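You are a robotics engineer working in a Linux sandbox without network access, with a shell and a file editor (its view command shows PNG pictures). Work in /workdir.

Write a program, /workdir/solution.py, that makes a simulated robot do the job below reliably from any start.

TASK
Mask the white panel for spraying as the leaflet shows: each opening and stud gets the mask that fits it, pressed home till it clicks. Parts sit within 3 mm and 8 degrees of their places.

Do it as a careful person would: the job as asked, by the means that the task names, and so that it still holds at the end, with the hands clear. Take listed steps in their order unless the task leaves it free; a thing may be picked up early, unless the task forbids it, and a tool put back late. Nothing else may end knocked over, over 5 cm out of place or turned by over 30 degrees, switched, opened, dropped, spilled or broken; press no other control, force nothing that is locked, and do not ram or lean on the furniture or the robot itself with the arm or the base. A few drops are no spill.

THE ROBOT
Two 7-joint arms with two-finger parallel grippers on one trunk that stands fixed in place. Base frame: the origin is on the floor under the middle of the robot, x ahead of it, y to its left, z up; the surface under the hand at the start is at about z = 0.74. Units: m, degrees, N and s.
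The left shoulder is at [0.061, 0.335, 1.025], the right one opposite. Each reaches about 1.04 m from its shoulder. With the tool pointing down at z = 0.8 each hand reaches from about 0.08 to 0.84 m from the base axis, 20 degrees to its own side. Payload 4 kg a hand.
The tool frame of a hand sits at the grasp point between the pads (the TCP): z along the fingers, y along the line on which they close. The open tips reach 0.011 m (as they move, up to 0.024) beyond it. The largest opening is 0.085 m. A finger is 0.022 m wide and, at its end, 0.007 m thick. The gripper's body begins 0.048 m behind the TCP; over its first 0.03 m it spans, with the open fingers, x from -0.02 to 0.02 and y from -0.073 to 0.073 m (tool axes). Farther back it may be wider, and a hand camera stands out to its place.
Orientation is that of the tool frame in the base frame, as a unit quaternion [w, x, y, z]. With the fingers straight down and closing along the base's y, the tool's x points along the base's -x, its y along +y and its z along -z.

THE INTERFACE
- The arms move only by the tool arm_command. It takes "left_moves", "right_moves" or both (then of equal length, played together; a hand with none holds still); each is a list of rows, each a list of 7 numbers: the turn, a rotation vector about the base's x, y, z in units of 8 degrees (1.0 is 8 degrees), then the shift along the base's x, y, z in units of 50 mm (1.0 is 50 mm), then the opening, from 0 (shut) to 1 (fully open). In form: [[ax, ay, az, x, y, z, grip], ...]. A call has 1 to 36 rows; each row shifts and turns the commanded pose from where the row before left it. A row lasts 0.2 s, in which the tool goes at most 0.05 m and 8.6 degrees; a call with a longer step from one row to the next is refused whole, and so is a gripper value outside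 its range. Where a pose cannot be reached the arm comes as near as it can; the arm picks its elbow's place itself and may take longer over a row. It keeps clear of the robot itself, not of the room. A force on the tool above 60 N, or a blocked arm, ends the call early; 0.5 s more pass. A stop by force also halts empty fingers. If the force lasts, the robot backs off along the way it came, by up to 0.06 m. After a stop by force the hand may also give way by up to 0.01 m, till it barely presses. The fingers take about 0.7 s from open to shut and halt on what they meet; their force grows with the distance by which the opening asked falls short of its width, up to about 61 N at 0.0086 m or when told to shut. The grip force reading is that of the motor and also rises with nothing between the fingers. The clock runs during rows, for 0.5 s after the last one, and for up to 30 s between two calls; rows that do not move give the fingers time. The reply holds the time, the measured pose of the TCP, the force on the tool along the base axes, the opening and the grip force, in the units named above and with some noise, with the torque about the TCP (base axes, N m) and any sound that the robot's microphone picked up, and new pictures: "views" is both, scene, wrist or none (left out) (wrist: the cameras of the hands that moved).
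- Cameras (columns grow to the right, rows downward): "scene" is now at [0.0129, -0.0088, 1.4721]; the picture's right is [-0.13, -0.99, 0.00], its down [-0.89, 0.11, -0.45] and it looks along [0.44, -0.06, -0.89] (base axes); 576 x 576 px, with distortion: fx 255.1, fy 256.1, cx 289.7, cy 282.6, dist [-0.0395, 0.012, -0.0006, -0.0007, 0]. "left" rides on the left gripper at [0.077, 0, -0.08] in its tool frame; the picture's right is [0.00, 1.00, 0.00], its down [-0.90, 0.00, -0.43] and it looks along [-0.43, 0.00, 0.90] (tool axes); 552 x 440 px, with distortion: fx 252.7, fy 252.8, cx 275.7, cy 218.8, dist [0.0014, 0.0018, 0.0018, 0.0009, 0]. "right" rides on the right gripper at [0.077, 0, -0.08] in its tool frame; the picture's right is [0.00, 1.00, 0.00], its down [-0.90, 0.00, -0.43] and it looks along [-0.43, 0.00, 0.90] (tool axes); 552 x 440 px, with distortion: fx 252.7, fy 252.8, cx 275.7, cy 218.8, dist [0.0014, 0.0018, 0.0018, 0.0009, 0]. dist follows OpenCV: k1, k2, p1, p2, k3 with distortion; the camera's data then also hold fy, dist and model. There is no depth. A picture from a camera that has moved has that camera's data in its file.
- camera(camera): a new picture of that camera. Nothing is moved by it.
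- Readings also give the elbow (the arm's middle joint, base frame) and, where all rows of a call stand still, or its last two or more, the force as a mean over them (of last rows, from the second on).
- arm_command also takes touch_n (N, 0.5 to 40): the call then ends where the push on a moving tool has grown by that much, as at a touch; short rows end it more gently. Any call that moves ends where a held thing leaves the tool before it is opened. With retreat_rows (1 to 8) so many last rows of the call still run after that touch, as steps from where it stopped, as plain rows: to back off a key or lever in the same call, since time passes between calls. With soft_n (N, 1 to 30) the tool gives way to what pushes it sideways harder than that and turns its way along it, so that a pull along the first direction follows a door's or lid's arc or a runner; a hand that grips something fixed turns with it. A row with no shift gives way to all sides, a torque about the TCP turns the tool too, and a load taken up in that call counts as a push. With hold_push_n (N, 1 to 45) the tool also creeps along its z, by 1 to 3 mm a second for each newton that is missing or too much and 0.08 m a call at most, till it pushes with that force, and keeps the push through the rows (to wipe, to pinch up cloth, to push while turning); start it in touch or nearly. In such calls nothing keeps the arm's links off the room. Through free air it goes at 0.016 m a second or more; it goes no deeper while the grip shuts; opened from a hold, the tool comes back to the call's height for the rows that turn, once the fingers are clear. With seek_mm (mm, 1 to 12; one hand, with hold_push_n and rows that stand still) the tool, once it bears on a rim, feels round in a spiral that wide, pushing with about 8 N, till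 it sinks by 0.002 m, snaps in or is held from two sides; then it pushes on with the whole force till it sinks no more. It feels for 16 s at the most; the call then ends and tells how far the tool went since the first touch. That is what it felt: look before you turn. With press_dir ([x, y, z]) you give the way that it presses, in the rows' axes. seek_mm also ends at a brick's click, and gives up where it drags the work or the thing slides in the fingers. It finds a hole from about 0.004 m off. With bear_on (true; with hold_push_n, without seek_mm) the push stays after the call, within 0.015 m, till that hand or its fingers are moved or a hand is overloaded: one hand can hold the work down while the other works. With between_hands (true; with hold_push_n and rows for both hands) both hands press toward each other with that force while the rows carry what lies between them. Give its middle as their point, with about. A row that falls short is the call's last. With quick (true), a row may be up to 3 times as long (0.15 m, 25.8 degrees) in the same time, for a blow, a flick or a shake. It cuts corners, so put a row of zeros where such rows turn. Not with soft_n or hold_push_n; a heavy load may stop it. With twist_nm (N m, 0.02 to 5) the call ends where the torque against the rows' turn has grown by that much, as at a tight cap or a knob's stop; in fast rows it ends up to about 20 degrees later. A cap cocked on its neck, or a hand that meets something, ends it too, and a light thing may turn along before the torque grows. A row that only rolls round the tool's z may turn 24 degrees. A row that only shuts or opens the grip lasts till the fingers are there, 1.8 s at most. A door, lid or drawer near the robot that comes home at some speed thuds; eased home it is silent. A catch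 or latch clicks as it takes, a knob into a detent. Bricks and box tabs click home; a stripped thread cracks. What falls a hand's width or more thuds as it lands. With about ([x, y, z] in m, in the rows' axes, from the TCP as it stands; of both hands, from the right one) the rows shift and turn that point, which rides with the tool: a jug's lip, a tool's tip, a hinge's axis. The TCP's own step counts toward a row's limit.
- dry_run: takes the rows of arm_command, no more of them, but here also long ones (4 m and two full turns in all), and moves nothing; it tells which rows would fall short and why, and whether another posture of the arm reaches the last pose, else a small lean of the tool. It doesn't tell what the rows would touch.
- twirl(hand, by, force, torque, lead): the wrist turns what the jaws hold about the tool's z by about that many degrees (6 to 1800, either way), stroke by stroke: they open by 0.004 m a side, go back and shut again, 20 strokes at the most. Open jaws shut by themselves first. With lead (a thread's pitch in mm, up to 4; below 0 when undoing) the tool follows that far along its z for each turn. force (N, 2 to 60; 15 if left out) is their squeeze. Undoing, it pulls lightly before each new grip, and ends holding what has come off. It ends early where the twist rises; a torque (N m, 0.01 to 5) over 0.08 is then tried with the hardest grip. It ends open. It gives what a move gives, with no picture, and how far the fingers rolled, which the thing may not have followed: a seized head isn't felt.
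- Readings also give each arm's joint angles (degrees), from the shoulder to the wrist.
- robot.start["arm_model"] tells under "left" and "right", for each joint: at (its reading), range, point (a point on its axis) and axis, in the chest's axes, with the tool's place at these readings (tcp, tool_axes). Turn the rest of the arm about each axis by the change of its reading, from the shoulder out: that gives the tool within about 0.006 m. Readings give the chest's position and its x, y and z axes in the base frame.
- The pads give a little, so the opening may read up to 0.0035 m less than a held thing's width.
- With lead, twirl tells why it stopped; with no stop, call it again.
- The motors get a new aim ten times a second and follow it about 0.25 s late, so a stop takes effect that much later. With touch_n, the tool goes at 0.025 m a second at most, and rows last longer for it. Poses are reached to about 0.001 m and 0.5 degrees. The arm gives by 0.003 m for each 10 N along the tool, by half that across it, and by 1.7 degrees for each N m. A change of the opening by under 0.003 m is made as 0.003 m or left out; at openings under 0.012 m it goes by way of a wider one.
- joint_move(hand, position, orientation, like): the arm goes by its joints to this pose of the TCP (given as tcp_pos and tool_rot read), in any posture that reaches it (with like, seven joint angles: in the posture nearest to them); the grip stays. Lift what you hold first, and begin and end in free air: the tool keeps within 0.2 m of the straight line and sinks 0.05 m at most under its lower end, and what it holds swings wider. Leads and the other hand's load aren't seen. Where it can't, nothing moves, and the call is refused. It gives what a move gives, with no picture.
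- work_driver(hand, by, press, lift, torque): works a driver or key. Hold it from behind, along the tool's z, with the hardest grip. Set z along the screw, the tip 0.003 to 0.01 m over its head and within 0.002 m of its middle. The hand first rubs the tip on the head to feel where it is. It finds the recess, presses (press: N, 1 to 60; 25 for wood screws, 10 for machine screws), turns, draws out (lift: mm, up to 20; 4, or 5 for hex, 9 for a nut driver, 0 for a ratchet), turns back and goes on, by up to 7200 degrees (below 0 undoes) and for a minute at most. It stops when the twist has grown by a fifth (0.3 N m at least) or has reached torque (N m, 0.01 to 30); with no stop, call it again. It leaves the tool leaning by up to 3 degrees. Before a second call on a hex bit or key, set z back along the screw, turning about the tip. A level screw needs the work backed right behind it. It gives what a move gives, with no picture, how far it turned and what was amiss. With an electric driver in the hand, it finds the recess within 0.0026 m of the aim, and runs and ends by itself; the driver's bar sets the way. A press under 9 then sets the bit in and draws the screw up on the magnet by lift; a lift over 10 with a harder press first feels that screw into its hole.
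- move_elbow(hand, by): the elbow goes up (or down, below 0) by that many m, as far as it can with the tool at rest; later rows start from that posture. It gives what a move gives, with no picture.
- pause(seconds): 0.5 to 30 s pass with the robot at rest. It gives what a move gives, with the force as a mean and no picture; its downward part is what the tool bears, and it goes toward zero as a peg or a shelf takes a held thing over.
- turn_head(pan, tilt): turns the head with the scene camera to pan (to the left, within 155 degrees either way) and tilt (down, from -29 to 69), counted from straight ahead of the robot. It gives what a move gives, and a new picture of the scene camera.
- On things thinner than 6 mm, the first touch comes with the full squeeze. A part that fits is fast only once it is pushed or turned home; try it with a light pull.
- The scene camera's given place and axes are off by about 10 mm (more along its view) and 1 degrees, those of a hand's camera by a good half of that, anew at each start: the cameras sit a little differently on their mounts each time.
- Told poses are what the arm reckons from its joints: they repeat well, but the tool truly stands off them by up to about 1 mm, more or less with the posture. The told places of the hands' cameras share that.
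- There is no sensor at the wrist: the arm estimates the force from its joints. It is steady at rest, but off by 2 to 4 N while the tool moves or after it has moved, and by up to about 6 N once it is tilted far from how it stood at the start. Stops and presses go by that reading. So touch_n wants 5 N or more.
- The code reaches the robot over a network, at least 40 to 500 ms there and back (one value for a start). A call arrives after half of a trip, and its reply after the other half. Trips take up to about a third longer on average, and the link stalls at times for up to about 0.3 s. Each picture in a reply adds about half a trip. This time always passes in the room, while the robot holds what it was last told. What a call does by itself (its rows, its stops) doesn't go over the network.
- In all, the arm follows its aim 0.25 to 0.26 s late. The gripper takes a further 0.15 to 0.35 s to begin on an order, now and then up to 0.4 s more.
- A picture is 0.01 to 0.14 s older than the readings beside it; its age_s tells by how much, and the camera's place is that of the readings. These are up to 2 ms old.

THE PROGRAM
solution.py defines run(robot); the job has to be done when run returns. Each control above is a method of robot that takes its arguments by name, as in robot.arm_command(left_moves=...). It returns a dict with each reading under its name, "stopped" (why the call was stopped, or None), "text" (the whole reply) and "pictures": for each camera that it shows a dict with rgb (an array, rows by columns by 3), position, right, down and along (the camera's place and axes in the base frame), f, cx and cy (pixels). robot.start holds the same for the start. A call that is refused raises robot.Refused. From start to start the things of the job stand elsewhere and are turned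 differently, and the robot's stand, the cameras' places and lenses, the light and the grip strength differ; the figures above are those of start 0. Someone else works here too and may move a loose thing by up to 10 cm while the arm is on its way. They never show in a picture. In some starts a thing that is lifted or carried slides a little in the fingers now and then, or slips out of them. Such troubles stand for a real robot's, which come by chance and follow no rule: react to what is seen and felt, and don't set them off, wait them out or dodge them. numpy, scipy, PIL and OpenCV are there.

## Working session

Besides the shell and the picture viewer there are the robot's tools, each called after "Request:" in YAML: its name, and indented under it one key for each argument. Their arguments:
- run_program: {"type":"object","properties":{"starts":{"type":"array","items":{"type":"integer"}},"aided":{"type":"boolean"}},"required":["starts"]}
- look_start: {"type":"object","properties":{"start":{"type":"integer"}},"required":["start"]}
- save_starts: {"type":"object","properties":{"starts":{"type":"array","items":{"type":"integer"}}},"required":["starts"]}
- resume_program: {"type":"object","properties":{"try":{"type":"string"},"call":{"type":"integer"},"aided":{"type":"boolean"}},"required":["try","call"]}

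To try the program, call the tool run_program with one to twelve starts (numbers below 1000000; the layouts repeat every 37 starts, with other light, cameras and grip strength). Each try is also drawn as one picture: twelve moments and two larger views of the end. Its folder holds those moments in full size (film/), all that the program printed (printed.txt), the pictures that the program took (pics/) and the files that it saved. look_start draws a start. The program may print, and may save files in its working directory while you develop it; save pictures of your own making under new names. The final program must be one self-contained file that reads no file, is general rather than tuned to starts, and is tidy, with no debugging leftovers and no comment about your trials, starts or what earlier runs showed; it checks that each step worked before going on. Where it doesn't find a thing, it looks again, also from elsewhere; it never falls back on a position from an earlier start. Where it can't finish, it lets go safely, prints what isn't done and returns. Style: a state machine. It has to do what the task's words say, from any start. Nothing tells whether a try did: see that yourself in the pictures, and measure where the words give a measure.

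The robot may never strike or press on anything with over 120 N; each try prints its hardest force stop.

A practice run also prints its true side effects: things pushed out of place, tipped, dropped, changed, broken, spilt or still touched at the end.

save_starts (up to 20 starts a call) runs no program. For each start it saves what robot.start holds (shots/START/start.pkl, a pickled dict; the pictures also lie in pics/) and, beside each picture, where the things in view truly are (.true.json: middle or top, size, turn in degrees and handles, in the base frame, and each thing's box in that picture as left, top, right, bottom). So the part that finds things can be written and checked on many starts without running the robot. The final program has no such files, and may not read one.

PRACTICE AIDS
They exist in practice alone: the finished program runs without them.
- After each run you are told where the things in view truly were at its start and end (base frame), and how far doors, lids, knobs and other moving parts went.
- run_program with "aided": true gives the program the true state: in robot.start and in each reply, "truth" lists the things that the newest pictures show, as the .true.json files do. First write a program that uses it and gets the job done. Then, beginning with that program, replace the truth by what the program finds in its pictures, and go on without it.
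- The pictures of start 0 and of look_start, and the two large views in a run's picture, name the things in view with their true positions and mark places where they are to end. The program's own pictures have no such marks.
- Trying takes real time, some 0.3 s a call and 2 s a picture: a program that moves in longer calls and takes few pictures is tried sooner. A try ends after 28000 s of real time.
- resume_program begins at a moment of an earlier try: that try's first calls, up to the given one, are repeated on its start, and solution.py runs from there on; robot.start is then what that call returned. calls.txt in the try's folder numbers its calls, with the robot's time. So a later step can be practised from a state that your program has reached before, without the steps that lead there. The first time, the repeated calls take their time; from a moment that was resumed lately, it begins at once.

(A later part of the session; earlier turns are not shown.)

Request:
run_program:
  starts: [370,371,372,373,374,378]

```text
start 370: the program ran to its end; ended at 1158 s after 510 calls; force stops 0; side effects: none; picture: runs/050_start370/film.png
truly, at the start (base frame, m): window mask middle [0.461, 0.229, 0.755], turned -7.0 degrees; slot mask middle [0.573, 0.2, 0.748], turned 142.0 degrees; slot mask middle [0.462, -0.034, 0.748], turned 155.0 degrees; large masking plug middle [0.517, -0.2, 0.757], turned -166.0 degrees; medium masking plug middle [0.481, -0.298, 0.749], turned 148.0 degrees; medium masking plug middle [0.455, -0.448, 0.749], turned -46.0 degrees; masking cap middle [0.46, -0.358, 0.746], turned 169.0 degrees; masking cap middle [0.433, -0.228, 0.746], turned -61.0 degrees; masking cap middle [0.624, -0.272, 0.76], turned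 42.0 degrees; small masking plug middle [0.461, 0.048, 0.747], turned -74.0 degrees; small masking plug middle [0.687, 0.24, 0.747], turned 166.0 degrees; small masking plug middle [0.498, -0.08, 0.747], turned 177.0 degrees; small masking plug middle [0.441, -0.134, 0.747], turned -179.0 degrees; retaining ring middle [0.54, -0.51, 0.748], turned 90.0 degrees; sample cover middle [0.535, 0.36, 0.755], turned 0.0 degrees; clogged nozzle middle [0.65, -0.537, 0.762], turned 90.0 degrees
truly, at the end (base frame, m): window mask middle [0.661, -0.07, 0.79], turned 90.0 degrees; slot mask middle [0.625, -0.182, 0.79], turned -90.0 degrees; slot mask middle [0.625, -0.018, 0.79], turned 90.0 degrees; large masking plug middle [0.661, -0.144, 0.79], turned -59.0 degrees; medium masking plug middle [0.595, -0.088, 0.79], turned 137.0 degrees; medium masking plug middle [0.589, -0.048, 0.79], turned -151.0 degrees; masking cap middle [0.579, -0.124, 0.794], turned 43.0 degrees; masking cap middle [0.617, -0.138, 0.794], turned 161.0 degrees; masking cap middle [0.579, -0.158, 0.794], turned 157.0 degrees; small masking plug middle [0.577, -0.006, 0.79], turned -41.0 degrees; small masking plug middle [0.673, -0.194, 0.79], turned 152.0 degrees; small masking plug middle [0.577, -0.194, 0.79], turned 162.0 degrees; small masking plug middle [0.673, -0.006, 0.79], turned -166.0 degrees; brown mailer right inner wall middle [0.415, 0.443, 0.741], turned to 0.0 degrees (shut 90.0, open 0.0); brown mailer right wall top middle [0.415, 0.475, 0.741], turned to 0.0 degrees (shut 90.0, open 0.0); brown mailer right outer wall middle [0.415, 0.508, 0.741], turned to -0.0 degrees (shut 90.0, open 0.0)
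truly, parts that move: brown mailer right inner wall turns from 90 (shut) to 0 (open) degrees: 0 at the start, 0 to 0 on the way, 0 at the end; brown mailer right wall top turns from 90 (shut) to 0 (open) degrees: 0 at the start, 0 to 0 on the way, 0 at the end; brown mailer right outer wall turns from 90 (shut) to 0 (open) degrees: -0 at the start, -0 to -0 on the way, -0 at the end; brown mailer right back ear turns from 90 (shut) to 0 (open) degrees: 0 at the start, 0 to 0 on the way, 0 at the end
hand over: the cap slipped between the hands
seat: the small plug doesn't show between the fingers

start 371: the program ran to its end; ended at 1140 s after 569 calls; force stops 0; side effects: none; picture: runs/050_start371/film.png
truly, at the start (base frame, m): window mask middle [0.44, 0.268, 0.755], turned 116.0 degrees; slot mask middle [0.458, 0.144, 0.748], turned 4.0 degrees; slot mask middle [0.605, 0.326, 0.748], turned 130.0 degrees; large masking plug middle [0.704, -0.35, 0.757], turned -23.0 degrees; medium masking plug middle [0.534, -0.127, 0.749], turned -128.0 degrees; medium masking plug middle [0.496, -0.056, 0.749], turned -93.0 degrees; masking cap middle [0.492, -0.291, 0.746], turned -74.0 degrees; masking cap middle [0.529, 0.001, 0.746], turned -156.0 degrees; masking cap middle [0.47, -0.105, 0.746], turned -61.0 degrees; small masking plug middle [0.537, 0.099, 0.747], turned 71.0 degrees; small masking plug middle [0.539, 0.062, 0.747], turned 109.0 degrees; small masking plug middle [0.468, 0.06, 0.747], turned 179.0 degrees; small masking plug middle [0.505, 0.292, 0.747], turned 145.0 degrees; retaining ring middle [0.54, -0.41, 0.748], turned 90.0 degrees; sample cover middle [0.535, 0.46, 0.755], turned 0.0 degrees; clogged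 nozzle middle [0.65, -0.437, 0.762], turned 90.0 degrees
truly, at the end (base frame, m): window mask middle [0.661, 0.03, 0.79], turned 90.0 degrees; slot mask middle [0.625, -0.082, 0.79], turned -91.0 degrees; slot mask middle [0.625, 0.082, 0.79], turned -90.0 degrees; large masking plug middle [0.661, -0.044, 0.79], turned 112.0 degrees; medium masking plug middle [0.589, 0.052, 0.79], turned 143.0 degrees; medium masking plug middle [0.595, 0.012, 0.79], turned -136.0 degrees; masking cap middle [0.579, -0.058, 0.794], turned 171.0 degrees; masking cap middle [0.579, -0.024, 0.794], turned 128.0 degrees; masking cap middle [0.617, -0.038, 0.794], turned -142.0 degrees; small masking plug middle [0.577, -0.094, 0.79], turned 35.0 degrees; small masking plug middle [0.673, 0.094, 0.79], turned -139.0 degrees; small masking plug middle [0.673, -0.094, 0.79], turned 160.0 degrees; small masking plug middle [0.577, 0.094, 0.79], turned 139.0 degrees; sample cover middle [0.535, 0.46, 0.755], turned 0.0 degrees; retaining ring middle [0.54, -0.41, 0.748], turned 90.0 degrees; brown mailer right inner wall middle [0.415, 0.543, 0.741], turned to 0.0 degrees (shut 90.0, open 0.0)
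truly, parts that move: brown mailer right inner wall turns from 90 (shut) to 0 (open) degrees: 0 at the start, 0 to 0 on the way, 0 at the end; brown mailer right wall top turns from 90 (shut) to 0 (open) degrees: 0 at the start, 0 to 0 on the way, 0 at the end
pick: the fingers missed the small plug
pick: the fingers missed the small plug

start 372: the program ran to its end; ended at 1211 s after 517 calls; force stops 0; side effects: none; picture: runs/050_start372/film.png
truly, at the start (base frame, m): window mask middle [0.397, 0.103, 0.755], turned 58.0 degrees; slot mask middle [0.611, 0.196, 0.748], turned 74.0 degrees; slot mask middle [0.743, 0.172, 0.748], turned -60.0 degrees; large masking plug middle [0.419, -0.272, 0.757], turned -31.0 degrees; medium masking plug middle [0.479, -0.07, 0.749], turned 41.0 degrees; medium masking plug middle [0.404, -0.36, 0.749], turned -127.0 degrees; masking cap middle [0.423, -0.112, 0.746], turned -151.0 degrees; masking cap middle [0.629, -0.391, 0.746], turned -93.0 degrees; masking cap middle [0.562, -0.285, 0.76], turned -21.0 degrees; small masking plug middle [0.684, 0.215, 0.747], turned 6.0 degrees; small masking plug middle [0.45, -0.157, 0.747], turned -63.0 degrees; small masking plug middle [0.503, 0.197, 0.747], turned -42.0 degrees; small masking plug middle [0.483, 0.025, 0.747], turned 126.0 degrees; sample cover middle [0.485, 0.36, 0.755], turned 0.0 degrees; brown mailer right inner wall middle [0.365, 0.443, 0.741], turned to 0.0 degrees (shut 90.0, open 0.0); brown mailer right wall top middle [0.365, 0.475, 0.741], turned to 0.0 degrees (shut 90.0, open 0.0)
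truly, at the end (base frame, m): window mask middle [0.611, -0.07, 0.79], turned 90.0 degrees; slot mask middle [0.575, -0.182, 0.79], turned -91.0 degrees; slot mask middle [0.575, -0.018, 0.79], turned -91.0 degrees; large masking plug middle [0.611, -0.144, 0.79], turned -21.0 degrees; medium masking plug middle [0.545, -0.088, 0.79], turned -47.0 degrees; medium masking plug middle [0.539, -0.048, 0.79], turned 45.0 degrees; masking cap middle [0.529, -0.158, 0.794], turned -141.0 degrees; masking cap middle [0.567, -0.138, 0.794], turned -179.0 degrees; masking cap middle [0.529, -0.124, 0.794], turned -149.0 degrees; small masking plug middle [0.623, -0.194, 0.79], turned -32.0 degrees; small masking plug middle [0.623, -0.006, 0.79], turned -153.0 degrees; small masking plug middle [0.527, -0.006, 0.79], turned -122.0 degrees; small masking plug middle [0.527, -0.194, 0.79], turned 163.0 degrees; sample cover middle [0.485, 0.36, 0.755], turned 0.0 degrees; brown mailer right inner wall middle [0.365, 0.443, 0.741], turned to 0.0 degrees (shut 90.0, open 0.0); brown mailer right wall top middle [0.365, 0.475, 0.741], turned to 0.0 degrees (shut 90.0, open 0.0)
truly, parts that move: brown mailer right inner wall turns from 90 (shut) to 0 (open) degrees: 0 at the start, 0 to 0 on the way, 0 at the end; brown mailer right wall top turns from 90 (shut) to 0 (open) degrees: 0 at the start, 0 to 0 on the way, 0 at the end
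pick: the large plug is not where it was
seat: stopped in row 25 (left hand): the arm was blocked (arm near the other arm); the commanded pose is now the measured one

start 373: the program ran to its end; ended at 1087 s after 482 calls; force stops 0; side effects: none; picture: runs/050_start373/film.png
truly, at the start (base frame, m): window mask middle [0.794, 0.329, 0.755], turned 118.0 degrees; slot mask middle [0.401, 0.363, 0.748], turned -68.0 degrees; slot mask middle [0.571, 0.389, 0.748], turned 29.0 degrees; large masking plug middle [0.621, -0.101, 0.757], turned -6.0 degrees; medium masking plug middle [0.572, -0.292, 0.749], turned -17.0 degrees; medium masking plug middle [0.394, -0.232, 0.749], turned -162.0 degrees; masking cap middle [0.514, -0.28, 0.746], turned -3.0 degrees; masking cap middle [0.634, -0.253, 0.746], turned -178.0 degrees; masking cap middle [0.43, 0.089, 0.746], turned -47.0 degrees; small masking plug middle [0.405, 0.214, 0.747], turned -39.0 degrees; small masking plug middle [0.414, -0.07, 0.747], turned -5.0 degrees; small masking plug middle [0.474, -0.037, 0.747], turned 104.0 degrees; small masking plug middle [0.481, 0.349, 0.747], turned 29.0 degrees; sample cover middle [0.485, 0.51, 0.755], turned 0.0 degrees; retaining ring middle [0.49, -0.36, 0.748], turned 90.0 degrees; clogged nozzle middle [0.6, -0.387, 0.762], turned 90.0 degrees
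truly, at the end (base frame, m): window mask middle [0.611, 0.08, 0.79], turned -90.0 degrees; slot mask middle [0.575, 0.132, 0.79], turned -91.0 degrees; slot mask middle [0.575, -0.032, 0.79], turned -90.0 degrees; large masking plug middle [0.611, 0.006, 0.79], turned -8.0 degrees; medium masking plug middle [0.545, 0.062, 0.79], turned 31.0 degrees; medium masking plug middle [0.539, 0.102, 0.79], turned 120.0 degrees; masking cap middle [0.529, 0.026, 0.794], turned 14.0 degrees; masking cap middle [0.529, -0.008, 0.794], turned 129.0 degrees; masking cap middle [0.567, 0.012, 0.794], turned -22.0 degrees; small masking plug middle [0.623, -0.044, 0.79], turned -28.0 degrees; small masking plug middle [0.623, 0.144, 0.79], turned -153.0 degrees; small masking plug middle [0.527, 0.144, 0.79], turned 163.0 degrees; small masking plug middle [0.527, -0.044, 0.79], turned 162.0 degrees; air cap middle [0.49, -0.44, 0.758], turned -90.0 degrees; retaining ring middle [0.49, -0.36, 0.748], turned 90.0 degrees; sample cover middle [0.485, 0.51, 0.755], turned 0.0 degrees
truly, parts that move: brown mailer right inner wall turns from 90 (shut) to 0 (open) degrees: 0 at the start, 0 to 0 on the way, 0 at the end; brown mailer right wall top turns from 90 (shut) to 0 (open) degrees: 0 at the start, 0 to 0 on the way, 0 at the end

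start 374: the program ran to its end; ended at 1196 s after 605 calls; force stops 0; side effects: none; picture: runs/050_start374/film.png
truly, at the start (base frame, m): window mask middle [0.555, 0.178, 0.755], turned -90.0 degrees; slot mask middle [0.631, -0.026, 0.748], turned -125.0 degrees; slot mask middle [0.732, 0.264, 0.748], turned -24.0 degrees; large masking plug middle [0.735, -0.373, 0.757], turned -75.0 degrees; medium masking plug middle [0.638, -0.355, 0.749], turned -117.0 degrees; medium masking plug middle [0.615, -0.137, 0.749], turned 176.0 degrees; masking cap middle [0.546, -0.328, 0.746], turned 157.0 degrees; masking cap middle [0.82, -0.301, 0.746], turned 84.0 degrees; masking cap middle [0.627, -0.077, 0.746], turned -105.0 degrees; small masking plug middle [0.53, 0.025, 0.747], turned 82.0 degrees; small masking plug middle [0.573, 0.095, 0.747], turned -103.0 degrees; small masking plug middle [0.573, -0.078, 0.747], turned -116.0 degrees; small masking plug middle [0.581, 0.049, 0.747], turned -12.0 degrees
truly, at the end (base frame, m): window mask middle [0.761, -0.02, 0.79], turned 90.0 degrees; slot mask middle [0.725, 0.032, 0.79], turned -90.0 degrees; slot mask middle [0.725, -0.132, 0.79], turned 89.0 degrees; large masking plug middle [0.761, -0.094, 0.79], turned -152.0 degrees; medium masking plug middle [0.695, -0.038, 0.79], turned 15.0 degrees; medium masking plug middle [0.689, 0.002, 0.79], turned -149.0 degrees; masking cap middle [0.679, -0.074, 0.794], turned -57.0 degrees; masking cap middle [0.717, -0.088, 0.794], turned 112.0 degrees; masking cap middle [0.679, -0.108, 0.794], turned 131.0 degrees; small masking plug middle [0.773, -0.144, 0.79], turned -32.0 degrees; small masking plug middle [0.677,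 0.044, 0.79], turned -152.0 degrees; small masking plug middle [0.773, 0.044, 0.79], turned -168.0 degrees; brown mailer right inner wall middle [0.515, 0.494, 0.741], turned to 0.0 degrees (shut 90.0, open 0.0); brown mailer right front ear middle [0.428, 0.564, 0.741], turned to -0.0 degrees (shut 90.0, open 0.0); brown mailer right wall top middle [0.515, 0.525, 0.741], turned to 0.0 degrees (shut 90.0, open 0.0); brown mailer right outer wall middle [0.515, 0.558, 0.741], turned to -0.0 degrees (shut 90.0, open 0.0)
truly, parts that move: brown mailer right inner wall turns from 90 (shut) to 0 (open) degrees: 0 at the start, 0 to 0 on the way, 0 at the end; brown mailer right front ear turns from 90 (shut) to 0 (open) degrees: -0 at the start, -0 to -0 on the way, -0 at the end; brown mailer right lid wing turns from 90 (shut) to 0 (open) degrees: 0 at the start, 0 to 0 on the way, 0 at the end; brown mailer right back ear turns from 90 (shut) to 0 (open) degrees: 0 at the start, 0 to 0 on the way, 0 at the end; brown mailer right wall top turns from 90 (shut) to 0 (open) degrees: 0 at the start, 0 to 0 on the way, 0 at the end; brown mailer right outer wall turns from 90 (shut) to 0 (open) degrees: -0 at the start, -0 to -0 on the way, -0 at the end
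hand over: the second hand missed the slot mask
seat: the slot mask doesn't show at its place
pick: the fingers missed the cap
seat: the small plug doesn't show between the fingers
seat: stopped in row 5 (left hand): the arm was blocked (arm near the other arm); the commanded pose is now the measured one
seat: the small plug doesn't show between the fingers

start 378: the program ran to its end; ended at 1095 s after 506 calls; force stops 0; side effects: none; picture: runs/050_start378/film.png
truly, at the start (base frame, m): window mask middle [0.771, 0.307, 0.755], turned -112.0 degrees; slot mask middle [0.486, 0.065, 0.748], turned -157.0 degrees; slot mask middle [0.644, 0.303, 0.748], turned 63.0 degrees; large masking plug middle [0.656, -0.295, 0.758], turned -9.0 degrees; medium masking plug middle [0.451, -0.035, 0.749], turned -31.0 degrees; medium masking plug middle [0.487, -0.303, 0.749], turned 157.0 degrees; masking cap middle [0.505, -0.086, 0.746], turned 4.0 degrees; masking cap middle [0.509, -0.016, 0.746], turned 175.0 degrees; masking cap middle [0.515, -0.197, 0.76], turned -169.0 degrees; small masking plug middle [0.44, 0.173, 0.747], turned -171.0 degrees; small masking plug middle [0.67, 0.204, 0.753], turned 72.0 degrees; small masking plug middle [0.656, 0.139, 0.747], turned 76.0 degrees; small masking plug middle [0.599, 0.158, 0.747], turned -12.0 degrees; sample cover middle [0.535, 0.46, 0.755], turned 0.0 degrees
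truly, at the end (base frame, m): window mask middle [0.661, 0.03, 0.79], turned 90.0 degrees; slot mask middle [0.625, -0.082, 0.79], turned -91.0 degrees; slot mask middle [0.625, 0.082, 0.79], turned 90.0 degrees; large masking plug middle [0.661, -0.044, 0.79], turned 47.0 degrees; medium masking plug middle [0.595, 0.012, 0.79], turned -151.0 degrees; medium masking plug middle [0.589, 0.052, 0.79], turned -148.0 degrees; masking cap middle [0.579, -0.024, 0.794], turned -156.0 degrees; masking cap middle [0.617, -0.038, 0.794], turned -165.0 degrees; masking cap middle [0.579, -0.058, 0.794], turned -82.0 degrees; small masking plug middle [0.673, -0.094, 0.79], turned 168.0 degrees; small masking plug middle [0.673, 0.094, 0.79], turned 104.0 degrees; small masking plug middle [0.577, -0.094, 0.79], turned -165.0 degrees; small masking plug middle [0.577, 0.094, 0.79], turned -137.0 degrees; sample cover middle [0.535, 0.46, 0.755], turned 0.0 degrees; retaining ring middle [0.54, -0.41, 0.748], turned 90.0 degrees; brown mailer right inner wall middle [0.415, 0.543, 0.741], turned to 0.0 degrees (shut 90.0, open 0.0)
truly, parts that move: brown mailer right inner wall turns from 90 (shut) to 0 (open) degrees: 0 at the start, 0 to 0 on the way, 0 at the end; brown mailer right wall top turns from 90 (shut) to 0 (open) degrees: 0 at the start, 0 to 0 on the way, 0 at the end
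```

View /workdir/runs/050_start374/film.png

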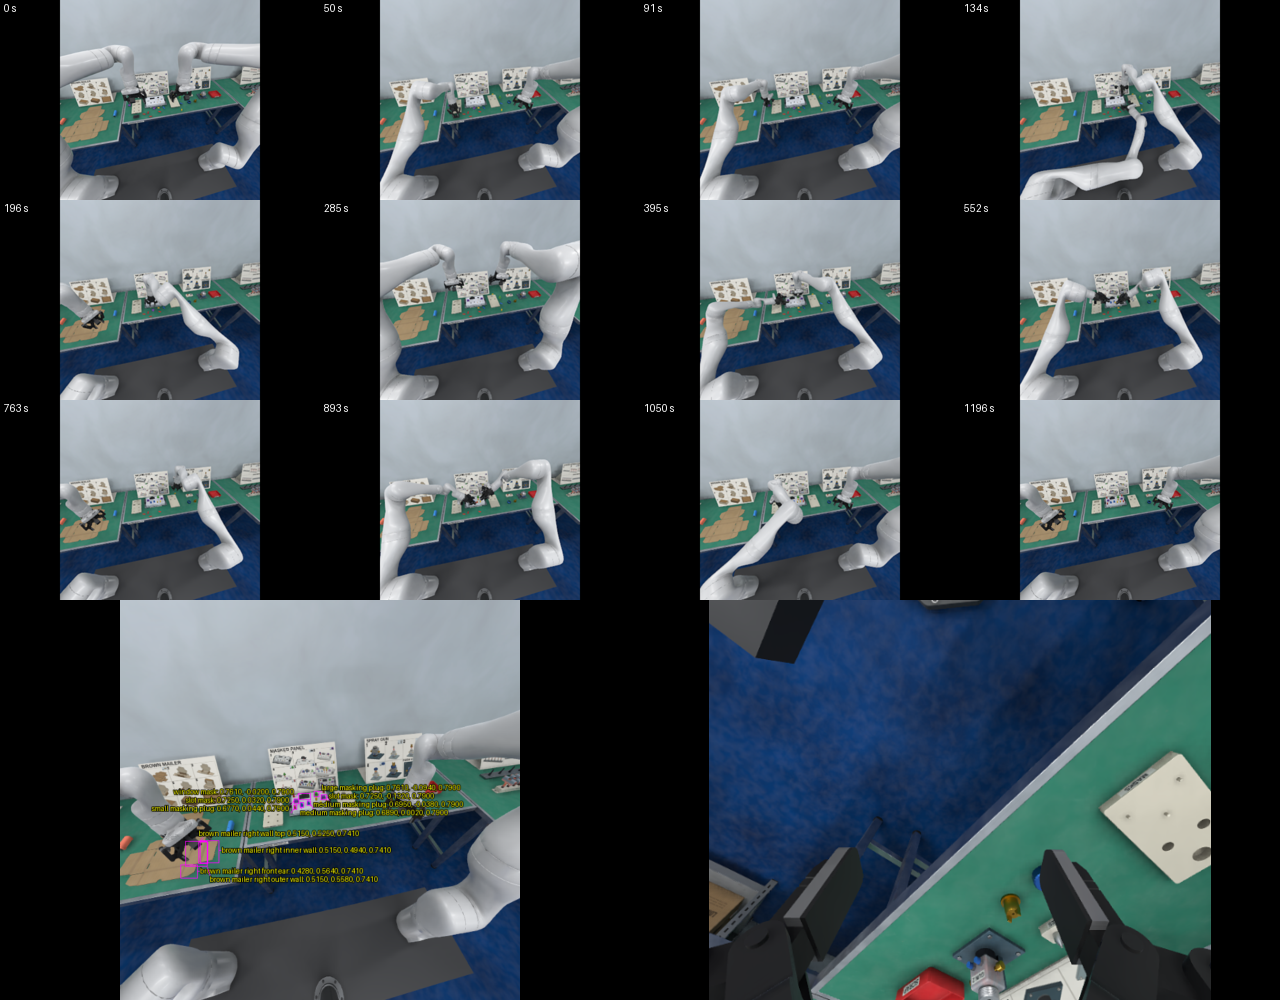

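```bash
cd /workdir && ls runs/050_start374 runs/050_start374/film; ls runs/050_start374/pics | tail -12; cat runs/050_start374/printed.txt; grep -n -i "block" runs/050_start37[24]/calls.txt | cut -c1-400
```

```text
runs/050_start374:
calls.txt
film
film.png
pics
printed.txt
solution.py

runs/050_start374/film:
00_0s.png
01_50s.png
02_91s.png
03_134s.png
04_196s.png
05_285s.png
06_395s.png
07_552s.png
08_763s.png
09_893s.png
10_1050s.png
11_1196s.png
634_left.json
634_left.png
643_left.json
643_left.png
644_right.json
644_right.png
656_right.json
656_right.png
658_left.json
658_left.png
660_right.json
660_right.png
hand over: the second hand missed the slot mask
seat: the slot mask doesn't show at its place
pick: the fingers missed the cap
seat: the small plug doesn't show between the fingers
seat: stopped in row 5 (left hand): the arm was blocked (arm near the other arm); the commanded pose is now the measured one
seat: the small plug doesn't show between the fingers
```

```bash
cd /workdir && cat src/j_job.py
```

```text
# ---------------------------------------------------------------- the job

# Looks at the bench: the target (x, y) and the eye (x, y, z) from the panel's foot, and the hand's yaw.
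# They are given for the left hand and mirrored for the right one.
OVERVIEW = ((-0.05, 0.17), (-0.21, 0.17, 0.39), 5)
OVER_PANEL = ((0.024, -0.013), (-0.07, 0.04, 0.21), 45)
ROUND_TRIP = (((-0.1, 0.17), (-0.14, 0.2, 0.31), 10), ((0.14, 0.27), (0, 0.27, 0.36), 20),
              ((0.02, 0.18), (0.03, 0.28, 0.31), 90), ((-0.04, 0.15), (0.03, 0.2, 0.31), 160), OVER_PANEL)
CLOSER_LOOKS = (((-0.1, 0.38), (-0.15, 0.33, 0.26), 30), ((0.17, 0.37), (0.07, 0.36, 0.28), 60),
                ((0.09, 0.07), (0.08, 0.17, 0.25), 90), ((0.09, 0.03), (0.04, 0.06, 0.25), 30),
                ((-0.13, 0.05), (-0.17, 0.09, 0.22), 20))
PATIENCE = 20


class State(Enum):
    LOCATE = auto()
    SURVEY = auto()
    CHOOSE = auto()
    PICK = auto()
    DISPATCH = auto()
    HAND_OVER = auto()
    SEAT = auto()
    PRESS = auto()
    SET_DOWN = auto()
    RECOVER = auto()
    INSPECT = auto()
    GIVE_UP = auto()
    FINISH = auto()
    DONE = auto()


class Job:
    """The state machine. Each state is a method that returns the next state."""

    def __init__(self, robot):
        self.bench = Bench()
        self.rig = Rig(robot, self.bench)
        self.troubles = (Setback, robot.Refused, ValueError, cv2.error)
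        self.planner = self.chosen = self.unpressed = None
        self.only_to_move = self.calibrated = False
        self.failures, self.watched_from = [], []
        self.detours = self.tries_in_hand = self.vain_presses = 0

    def run(self):
        state = State.LOCATE
        while state is not State.DONE:
            try:
                state = getattr(self, state.name.lower())()
            except self.troubles as trouble:
                print('%s: %s' % (state.name.lower().replace('_', ' '), trouble))
                self.detours += 1
                state = {State.GIVE_UP: State.FINISH, State.FINISH: State.DONE}.get(state, State.RECOVER)
            if self.detours > PATIENCE and state not in (State.FINISH, State.DONE):
                state = State.GIVE_UP
        for kind in KINDS:
            if self.bench.free_places(kind):
                print('not done: %d x %s' % (len(self.bench.free_places(kind)), kind.name))

    @property
    def carrier(self):
        return next((hand for hand in self.rig.hands if hand.load is not None), None)

    @property
    def next_kind(self):
        return next((kind for kind in KINDS if self.bench.free_places(kind)), None)

    # -- looking

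    def tour(self, stations):
        """Views from the stations by both hands, in turn over the panel, and from a little aside after a setback."""
        rig, bench, views = self.rig, self.bench, []
        aside = 0.02 * min(self.detours, 1) * turn(Z, 137 * self.detours) @ X
        for (tx, ty), (x, y, z), yaw in stations:
            for lookers in [rig.hands] if y > 0.15 else [[hand] for hand in rig.hands]:
                goals = {hand: hand.park for hand in rig.hands}
                for hand in lookers:
                    hand.grip = FULL_OPENING
                    eye = bench.point(x, y * hand.side, z) + aside
                    goals[hand] = survey_pose(bench, hand, bench.point(tx, ty * hand.side), eye, yaw)
                rig.travel(goals)
                views += [rig.look(hand) for hand in lookers]
        return views

    def take_stock(self, views):
        """Finds the loose masks in the views; if any are missing, it takes closer looks round the bench."""
        bench = self.bench
        for stations in ((), CLOSER_LOOKS):
            views = views + self.tour(stations)
            for view in views:
                bench.register(view)
                view.doubt = 0.8 * MM
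            bench.set_up(bench.panel, bench.find_leaflet(views))
            bench.seated = {key: mask for key, mask in bench.seated.items() if self.in_place(views, mask)}
            bench.find_masks(views)
            if len(bench.loose) == sum(len(bench.free_places(kind)) for kind in KINDS):
                break

    def locate(self):
        """Finds the panel, calibrates the cameras on it, and takes stock of the masks."""
        rig, bench = self.rig, self.bench
        x, y = ((0.6, 0.17), (0.7, 0.3), (0.5, 0.3))[self.detours % 3]
        for hand in rig.hands:
            hand.grip = FULL_OPENING
        rig.travel({hand: sighting_pose(np.array([x, y * hand.side, TABLE_Z]), (-0.42, 0, 1), 0.42,
                                        turn(Z, 5 * hand.side) @ -X) for hand in rig.hands})
        views = [rig.look(hand) for hand in rig.hands]
        score, panel = max(map(spot_panel, views), key=lambda found: found[0])
        if score < 0.55:
            raise Setback('the panel is not in sight')
        bench.set_up(panel)
        views += self.tour(ROUND_TRIP)
        panel, useful = calibrate(views, panel, rig.hands)
        if any(sum(view.hand is hand for view in useful) < 2 for hand in rig.hands):
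            raise Setback('too few pictures show the panel')
        balance(useful, panel)
        bench.set_up(panel)
        self.calibrated = True
        self.take_stock(views)
        return State.CHOOSE

    def survey(self):
        self.take_stock(self.tour((OVERVIEW,) + ROUND_TRIP))
        return State.CHOOSE

    def measure_load(self, hand, views, sideways):
        """Finds how the mask sits between the fingers; returns its pose as the views show it, and the sightings.

        It may have slid or swung on the pads, but along the closing line it is good to sideways.
        """
        load, kind = hand.load, as_held(hand.load.kind, hand.opening)
        guess = Mask(kind, hand.pose @ load.pose)
        sightings = self.bench.sightings(views, kind, guess.middle, kind.radius + 12 * MM)
        pivot = pose(p=Z * (tip_depth(hand.opening) - 6 * MM))
        best, enough = Mask(kind, guess.pose, 0), len(sightings) >= (2 if self.tries_in_hand < 3 else 1)
        for pitch, slide, doubt in ((0, 0, 2), (0, 0, 8), (0, 6, 8), (20, 0, 8), (-20, 0, 8), (40, 3, 8), (-40, 3, 8)):
            if enough and best.score < (0.9 if (pitch, slide) == (0, 0) else 0.78):
                start = hand.pose @ pivot @ pose(turn(Y, pitch), Z * slide * MM) @ inverse(pivot) @ load.pose
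                weights = spread(hand.pose[:3, :3], (5 * MM, sideways, 5 * MM), (1, doubt, 1))
                fit = align(kind, start, sightings, None, weights)
                if fit.score > best.score + 0.015 + angle(fit.axis, guess.axis) / 500:
                    best = fit
        if best.score < 0.6:
            raise Setback("the %s doesn't show between the fingers" % kind.name)
        load.pose = kind.squared(inverse(hand.pose) @ best.pose, Y)
        return Mask(kind, hand.pose @ load.pose, best.score), sightings

    def in_place(self, views, mask):
        """Whether the views show a mask where it is thought to sit."""
        sightings = self.bench.sightings(views, mask.kind, mask.middle, mask.kind.radius + 8 * MM, mask)
        if not sightings:
            return False
        seen = align(mask.kind, mask.pose, sightings, None, spread(np.eye(3), (MM, MM, 4 * MM), 2))
        offset = (seen.pose - mask.pose)[:3, 3]
        return seen.score > 0.5 and norm(offset[:2]) < 3 * MM and offset[2] < 3 * MM

    # -- getting a mask

    def choose(self):
        """Decides which mask comes next and how to take it up."""
        kind, bench = self.next_kind, self.bench
        if kind is None:
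            return State.INSPECT
        masks = [mask for mask in bench.loose if mask.kind is kind]
        if not masks:
            raise Setback('no %s in sight' % kind.name)
        for mask, index in itertools.product(masks, bench.free_places(kind)):
            offset = mask.pose[:3, 3] - bench.place(kind, index)[:3, 3]
            if norm(offset[:2]) < 3 * MM and offset[2] < 9 * MM and angle(mask.axis, Z) < 12 and self.vain_presses < 2:
                self.unpressed = (mask, index)
                return State.PRESS
        neighbours = [other for other in bench.loose
                      if any(0 < norm(other.middle - mask.middle) < 0.06 for mask in masks)]
        self.planner = Planner(self.rig, kind)
        for candidates, self.only_to_move in ((masks, False), (masks, True), (neighbours, True)):
            self.chosen = self.planner.pick(candidates, self.failures, self.only_to_move)
            if self.chosen:
                return State.PICK
        raise Setback('no room for the fingers round the %s' % kind.name)

    def look_closely(self, hand, mask):
        """Finds a lying mask anew with the hand that stands over it; returns the view, and the mask as it was."""
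        bench, kind, before = self.bench, mask.kind, Mask(mask.kind, mask.pose)
        view = self.rig.look(hand)
        bench.register(view)
        view.doubt = 0.2 * MM
        sightings = bench.sightings([view], kind, mask.middle, kind.radius + 12 * MM, mask)
        tilt = 0.1 if mask.flat else 3
        seen = sightings and align(kind, mask.pose, sightings, bench.floor, spread(np.eye(3), 4 * MM, (tilt, tilt, 15)))
        if not seen or seen.score < 0.7:
            raise Setback('the %s is not where it was' % kind.name)
        mask.pose = seen.pose
        mask.hollow += hollowness(mask, sightings) if kind is CAP else 0
        return view, before

    def pick(self):
        """Checks from close by that the mask lies where it did, takes it and lifts it."""
        rig, bench = self.rig, self.bench
        _, hand, mask, grip, tool, opening = self.chosen
        kind, idle = mask.kind, rig.other(hand)
        self.failures.append(self.chosen)
        hand.grip = opening
        rig.travel({hand: backed(tool, STANDOFF), idle: idle.park})
        view, before = self.look_closely(hand, mask)
        shift, tools = mask.middle - before.middle, [mask.pose @ inverse(before.pose) @ tool]
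        if gap(mask.pose, before.pose)[1] < 4:
            tools.append(shifted(tool, shift))
        options = [(*self.planner.opening_for(mask, grip, T), T) for T in tools]
        tightness, opening, tool = min(options, key=lambda option: option[0])
        wrong_end = mask.hollow < 0
        if wrong_end:
            mask.turn_over()
        if wrong_end and not self.only_to_move or norm(shift) > 6 * MM or np.isinf(tightness + hand.strain(tool)):
            self.failures.pop()
            self.detours += 1
            return State.CHOOSE
        as_told = view.told @ hand.mount_error @ inverse(view.camera)
        hand.grip = opening
        rig.feel_in(hand, backed(as_told @ tool, -grip.sink))
        rig.set_grip(hand, grip.width - 2 * MM if grip.sink else carrying_grip(kind))
        if not hand.grips_something() or hand.opening > grip.passage + 3 * MM:
            rig.set_grip(hand, opening)
            raise Setback('the fingers missed the %s' % kind.name)
        if self.only_to_move and kind is not CAP and not grip.sink:
            # The full squeeze can shoot a mask out of a shallow pinch.
            rig.set_grip(hand, hand.opening - 3 * MM)
        bench.loose.remove(mask)
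        mask.pose = kind.squared(inverse(hand.pose) @ as_told @ mask.pose, Y)
        hand.load, self.watched_from, self.tries_in_hand, self.vain_presses = mask, [], 0, 0
        if not rig.glide(hand, shifted(hand.pose, 25 * MM * Z), 8 * MM) or not hand.grips_something():
            raise Setback('the %s slipped as it was lifted' % kind.name)
        self.failures.pop()
        return State.DISPATCH

    def dispatch(self):
        """Sends the held mask to its place, to the other hand, or to a better spot on the table."""
        hand = self.carrier
        self.tries_in_hand += 1
        if not self.only_to_move and self.tries_in_hand <= 4:
            if self.planner.seating(hand, hand.load.pose):
                return State.SEAT
            if self.planner.meeting(hand, hand.load.pose, hand.opening):
                return State.HAND_OVER
        return State.SET_DOWN

    def hand_over(self):
        """The other hand takes the mask by its handle."""
        rig, giver = self.rig, self.carrier
        taker, mask, kind = rig.other(giver), giver.load, giver.load.kind
        meeting = self.planner.meeting(giver, mask.pose, giver.opening)
        taker.grip = meeting.grip.passage + RELEASE
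        rig.travel({giver: meeting.place @ inverse(mask.pose), taker: backed(meeting.place @ meeting.tool, STANDOFF)})
        views = [rig.look(giver), rig.look(taker)]
        views[0].doubt, views[1].doubt = 0.6 * MM, 1.8 * MM
        seen, sightings = self.measure_load(giver, views, 0.1 * MM)
        views[0].doubt, views[1].doubt = 1.5 * MM, 0.2 * MM
        seen = align(seen.kind, seen.pose, sightings, None, spread(np.eye(3), 2 * MM, 0.1), (2, 1, 0.5))
        goal = seen.pose @ meeting.tool
        shift, degrees = gap(backed(goal, STANDOFF), taker.pose)
        if (shift > 0.025 or degrees > 15 or np.isinf(taker.strain(goal))
                or not self.planner.fit_together(mask.pose @ meeting.tool, giver.opening, meeting.grip, 1.2 * MM)):
            return State.DISPATCH
        rig.feel_in(taker, goal)
        rig.set_grip(taker, carrying_grip(kind))
        misfit = abs(taker.opening + MM - meeting.grip.width)
        if not taker.grips_something() or misfit > (5 if kind is CAP else 3.5) * MM:
            rig.let_go(taker, -STANDOFF * taker.pose[:3, 2])
            raise Setback('the second hand missed the %s' % kind.name)
        mask.pose = kind.squared(inverse(taker.pose) @ seen.pose, Y)
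        taker.load, self.tries_in_hand = mask, 0
        rig.let_go(giver, -STANDOFF * giver.pose[:3, 2])
        if not taker.grips_something():
            raise Setback('the %s slipped between the hands' % kind.name)
        return State.DISPATCH

    def set_down(self):
        """Lays the held mask on a bare spot, from where it can be taken up in a better way."""
        rig, hand = self.rig, self.carrier
        mask, idle = hand.load, rig.other(hand)
        self.detours += 1
        tool = resting_place(self.bench, hand)
        if tool is None:
            raise Setback('no bare spot for the %s' % mask.kind.name)
        rig.travel({hand: shifted(tool, 20 * MM * Z), idle: idle.park})
        rig.glide(hand, tool, 4 * MM, touch_n=6)
        held = hand.pose @ mask.pose
        R = mask.kind.laid_flat(held[:3, :3])
        lying = pose(R, carry(held, mask.kind.middle) - R @ mask.kind.middle)
        rig.let_go(hand, 40 * MM * Z)
        mask.pose, mask.flat = shifted(lying, -Z * resting(mask.kind, lying, self.bench.floor)[0]), True
        self.bench.loose.append(mask)
        return State.CHOOSE

    # -- putting it in

    def seat(self):
        """Lines the mask up over its place by both cameras and presses it home."""
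        rig, bench, hand = self.rig, self.bench, self.carrier
        watcher, mask, kind = rig.other(hand), hand.load, hand.load.kind
        _, index, place = self.planner.seating(hand, mask.pose)
        hover = shifted(place, Z * (HOVER - kind.foot))
        hand.grip, watcher.grip = carrying_grip(kind), FULL_OPENING
        tool = hover @ inverse(mask.pose)
        watching = self.planner.watching_pose(hand, tool, hover[:3, 3], self.watched_from)
        if watching is None:
            raise Setback('no place from which to watch')
        rig.travel({hand: tool, watcher: watching})
        views = [rig.look(hand), rig.look(watcher)]
        self.watched_from.append(views[1].eye)
        for view in views:
            view.doubt = (0.3 if bench.register(view, [Mask(kind, hover)]) > 25 else 1.2) * MM
        seen, _ = self.measure_load(hand, views, MM)
        if norm(seen.pose[:3, 3] - hover[:3, 3]) > 6 * MM or angle(seen.axis, Z) > 8:
            self.watched_from.pop()
            return State.DISPATCH
        home = place @ inverse(mask.pose)
        depth = STUD.top if kind is CAP else -kind.foot
        rig.settle(hand, shifted(home, Z * (depth + 18 * MM)))
        rig.settle(hand, shifted(home, Z * (depth + 2.5 * MM)))
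        clicked, entered = rig.press_down(hand, home, depth - 3.5 * MM, dab=kind is CAP)
        if not hand.grips_something():
            raise Setback('the %s slipped at its place' % kind.name)
        if not entered:
            rig.glide(hand, shifted(hand.pose, 20 * MM * Z), 8 * MM)
            if kind is CAP:
                mask.hollow = min(mask.hollow, 1.5) - 1
                if mask.hollow < 0:
                    mask.turn_over()
            raise Setback("the %s didn't go in" % kind.name)
        rig.let_go(hand, 45 * MM * Z)
        mask.pose = shifted(place, Z * MM * (not clicked))
        view = rig.look(watcher)
        view.local, view.doubt = views[1].local, 0.3 * MM
        if not self.in_place([view], mask):
            raise Setback("the %s doesn't show at its place" % kind.name)
        if clicked:
            bench.seated[kind, index] = mask
            self.failures, self.detours, self.vain_presses = [], 0, 0
        else:
            bench.loose.append(mask)
        return State.CHOOSE

    def press(self):
        """Presses a mask that stands in its place home with the shut fingers; one that is home already won't click."""
        rig, bench = self.rig, self.bench
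        mask, index = self.unpressed
        hand, home = pressing_pose(rig, mask, index)
        idle = rig.other(hand)
        hand.grip = 0
        rig.travel({hand: shifted(home, 30 * MM * Z), idle: idle.park})
        rig.settle(hand, shifted(home, 12 * MM * Z))
        clicked, _ = rig.press_down(hand, home, np.inf)
        is_home = clicked or abs(hand.pose[2, 3] - home[2, 3]) < 0.7 * MM
        rig.glide(hand, shifted(hand.pose, 30 * MM * Z))
        self.vain_presses = 0 if is_home else self.vain_presses + 1
        if not is_home:
            raise Setback("the %s doesn't click home" % mask.kind.name)
        bench.loose.remove(mask)
        mask.pose = bench.place(mask.kind, index)
        bench.seated[mask.kind, index] = mask
        return State.CHOOSE

    # -- mishaps and the end

    def recover(self):
        """Gets the hands clear, then goes on with what is still held, or looks again."""
        rig = self.rig
        rig.play({hand: [] for hand in rig.hands})
        for hand in rig.hands:
            if not hand.grips_something():
                hand.load = None
        rig.travel({hand: shifted(hand.pose, Z * max(0, -self.bench.headroom(carry(hand.pose, hand.skin()))))
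                    for hand in rig.hands})
        return State.DISPATCH if self.carrier else State.SURVEY if self.calibrated else State.LOCATE

    def inspect(self):
        """Looks the panel over, from more sides if in doubt; a mask that isn't at its place is dealt with again."""
        views = []
        for stations in ([OVER_PANEL], ROUND_TRIP):
            for view in self.tour(stations):
                self.bench.register(view)
                view.doubt = 0.5 * MM
                views.append(view)
            if all(self.in_place(views, mask) for mask in self.bench.seated.values()):
                return State.FINISH
        raise Setback('a mask is not at its place')

    def give_up(self):
        if self.carrier:
            self.set_down()
        return State.FINISH

    def finish(self):
        if self.carrier:
            hand = self.carrier
            self.rig.glide(hand, pose(hand.pose[:3, :3], self.bench.point(-0.15, 0.1 * hand.side, 0.15)))
            self.rig.glide(hand, shifted(hand.pose, -0.15 * Z), 5 * MM, touch_n=6)
            self.rig.let_go(hand, 0.1 * Z)
        self.rig.travel({hand: hand.park for hand in self.rig.hands})
        return State.DONE


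def run(robot):
    Job(robot).run()
```

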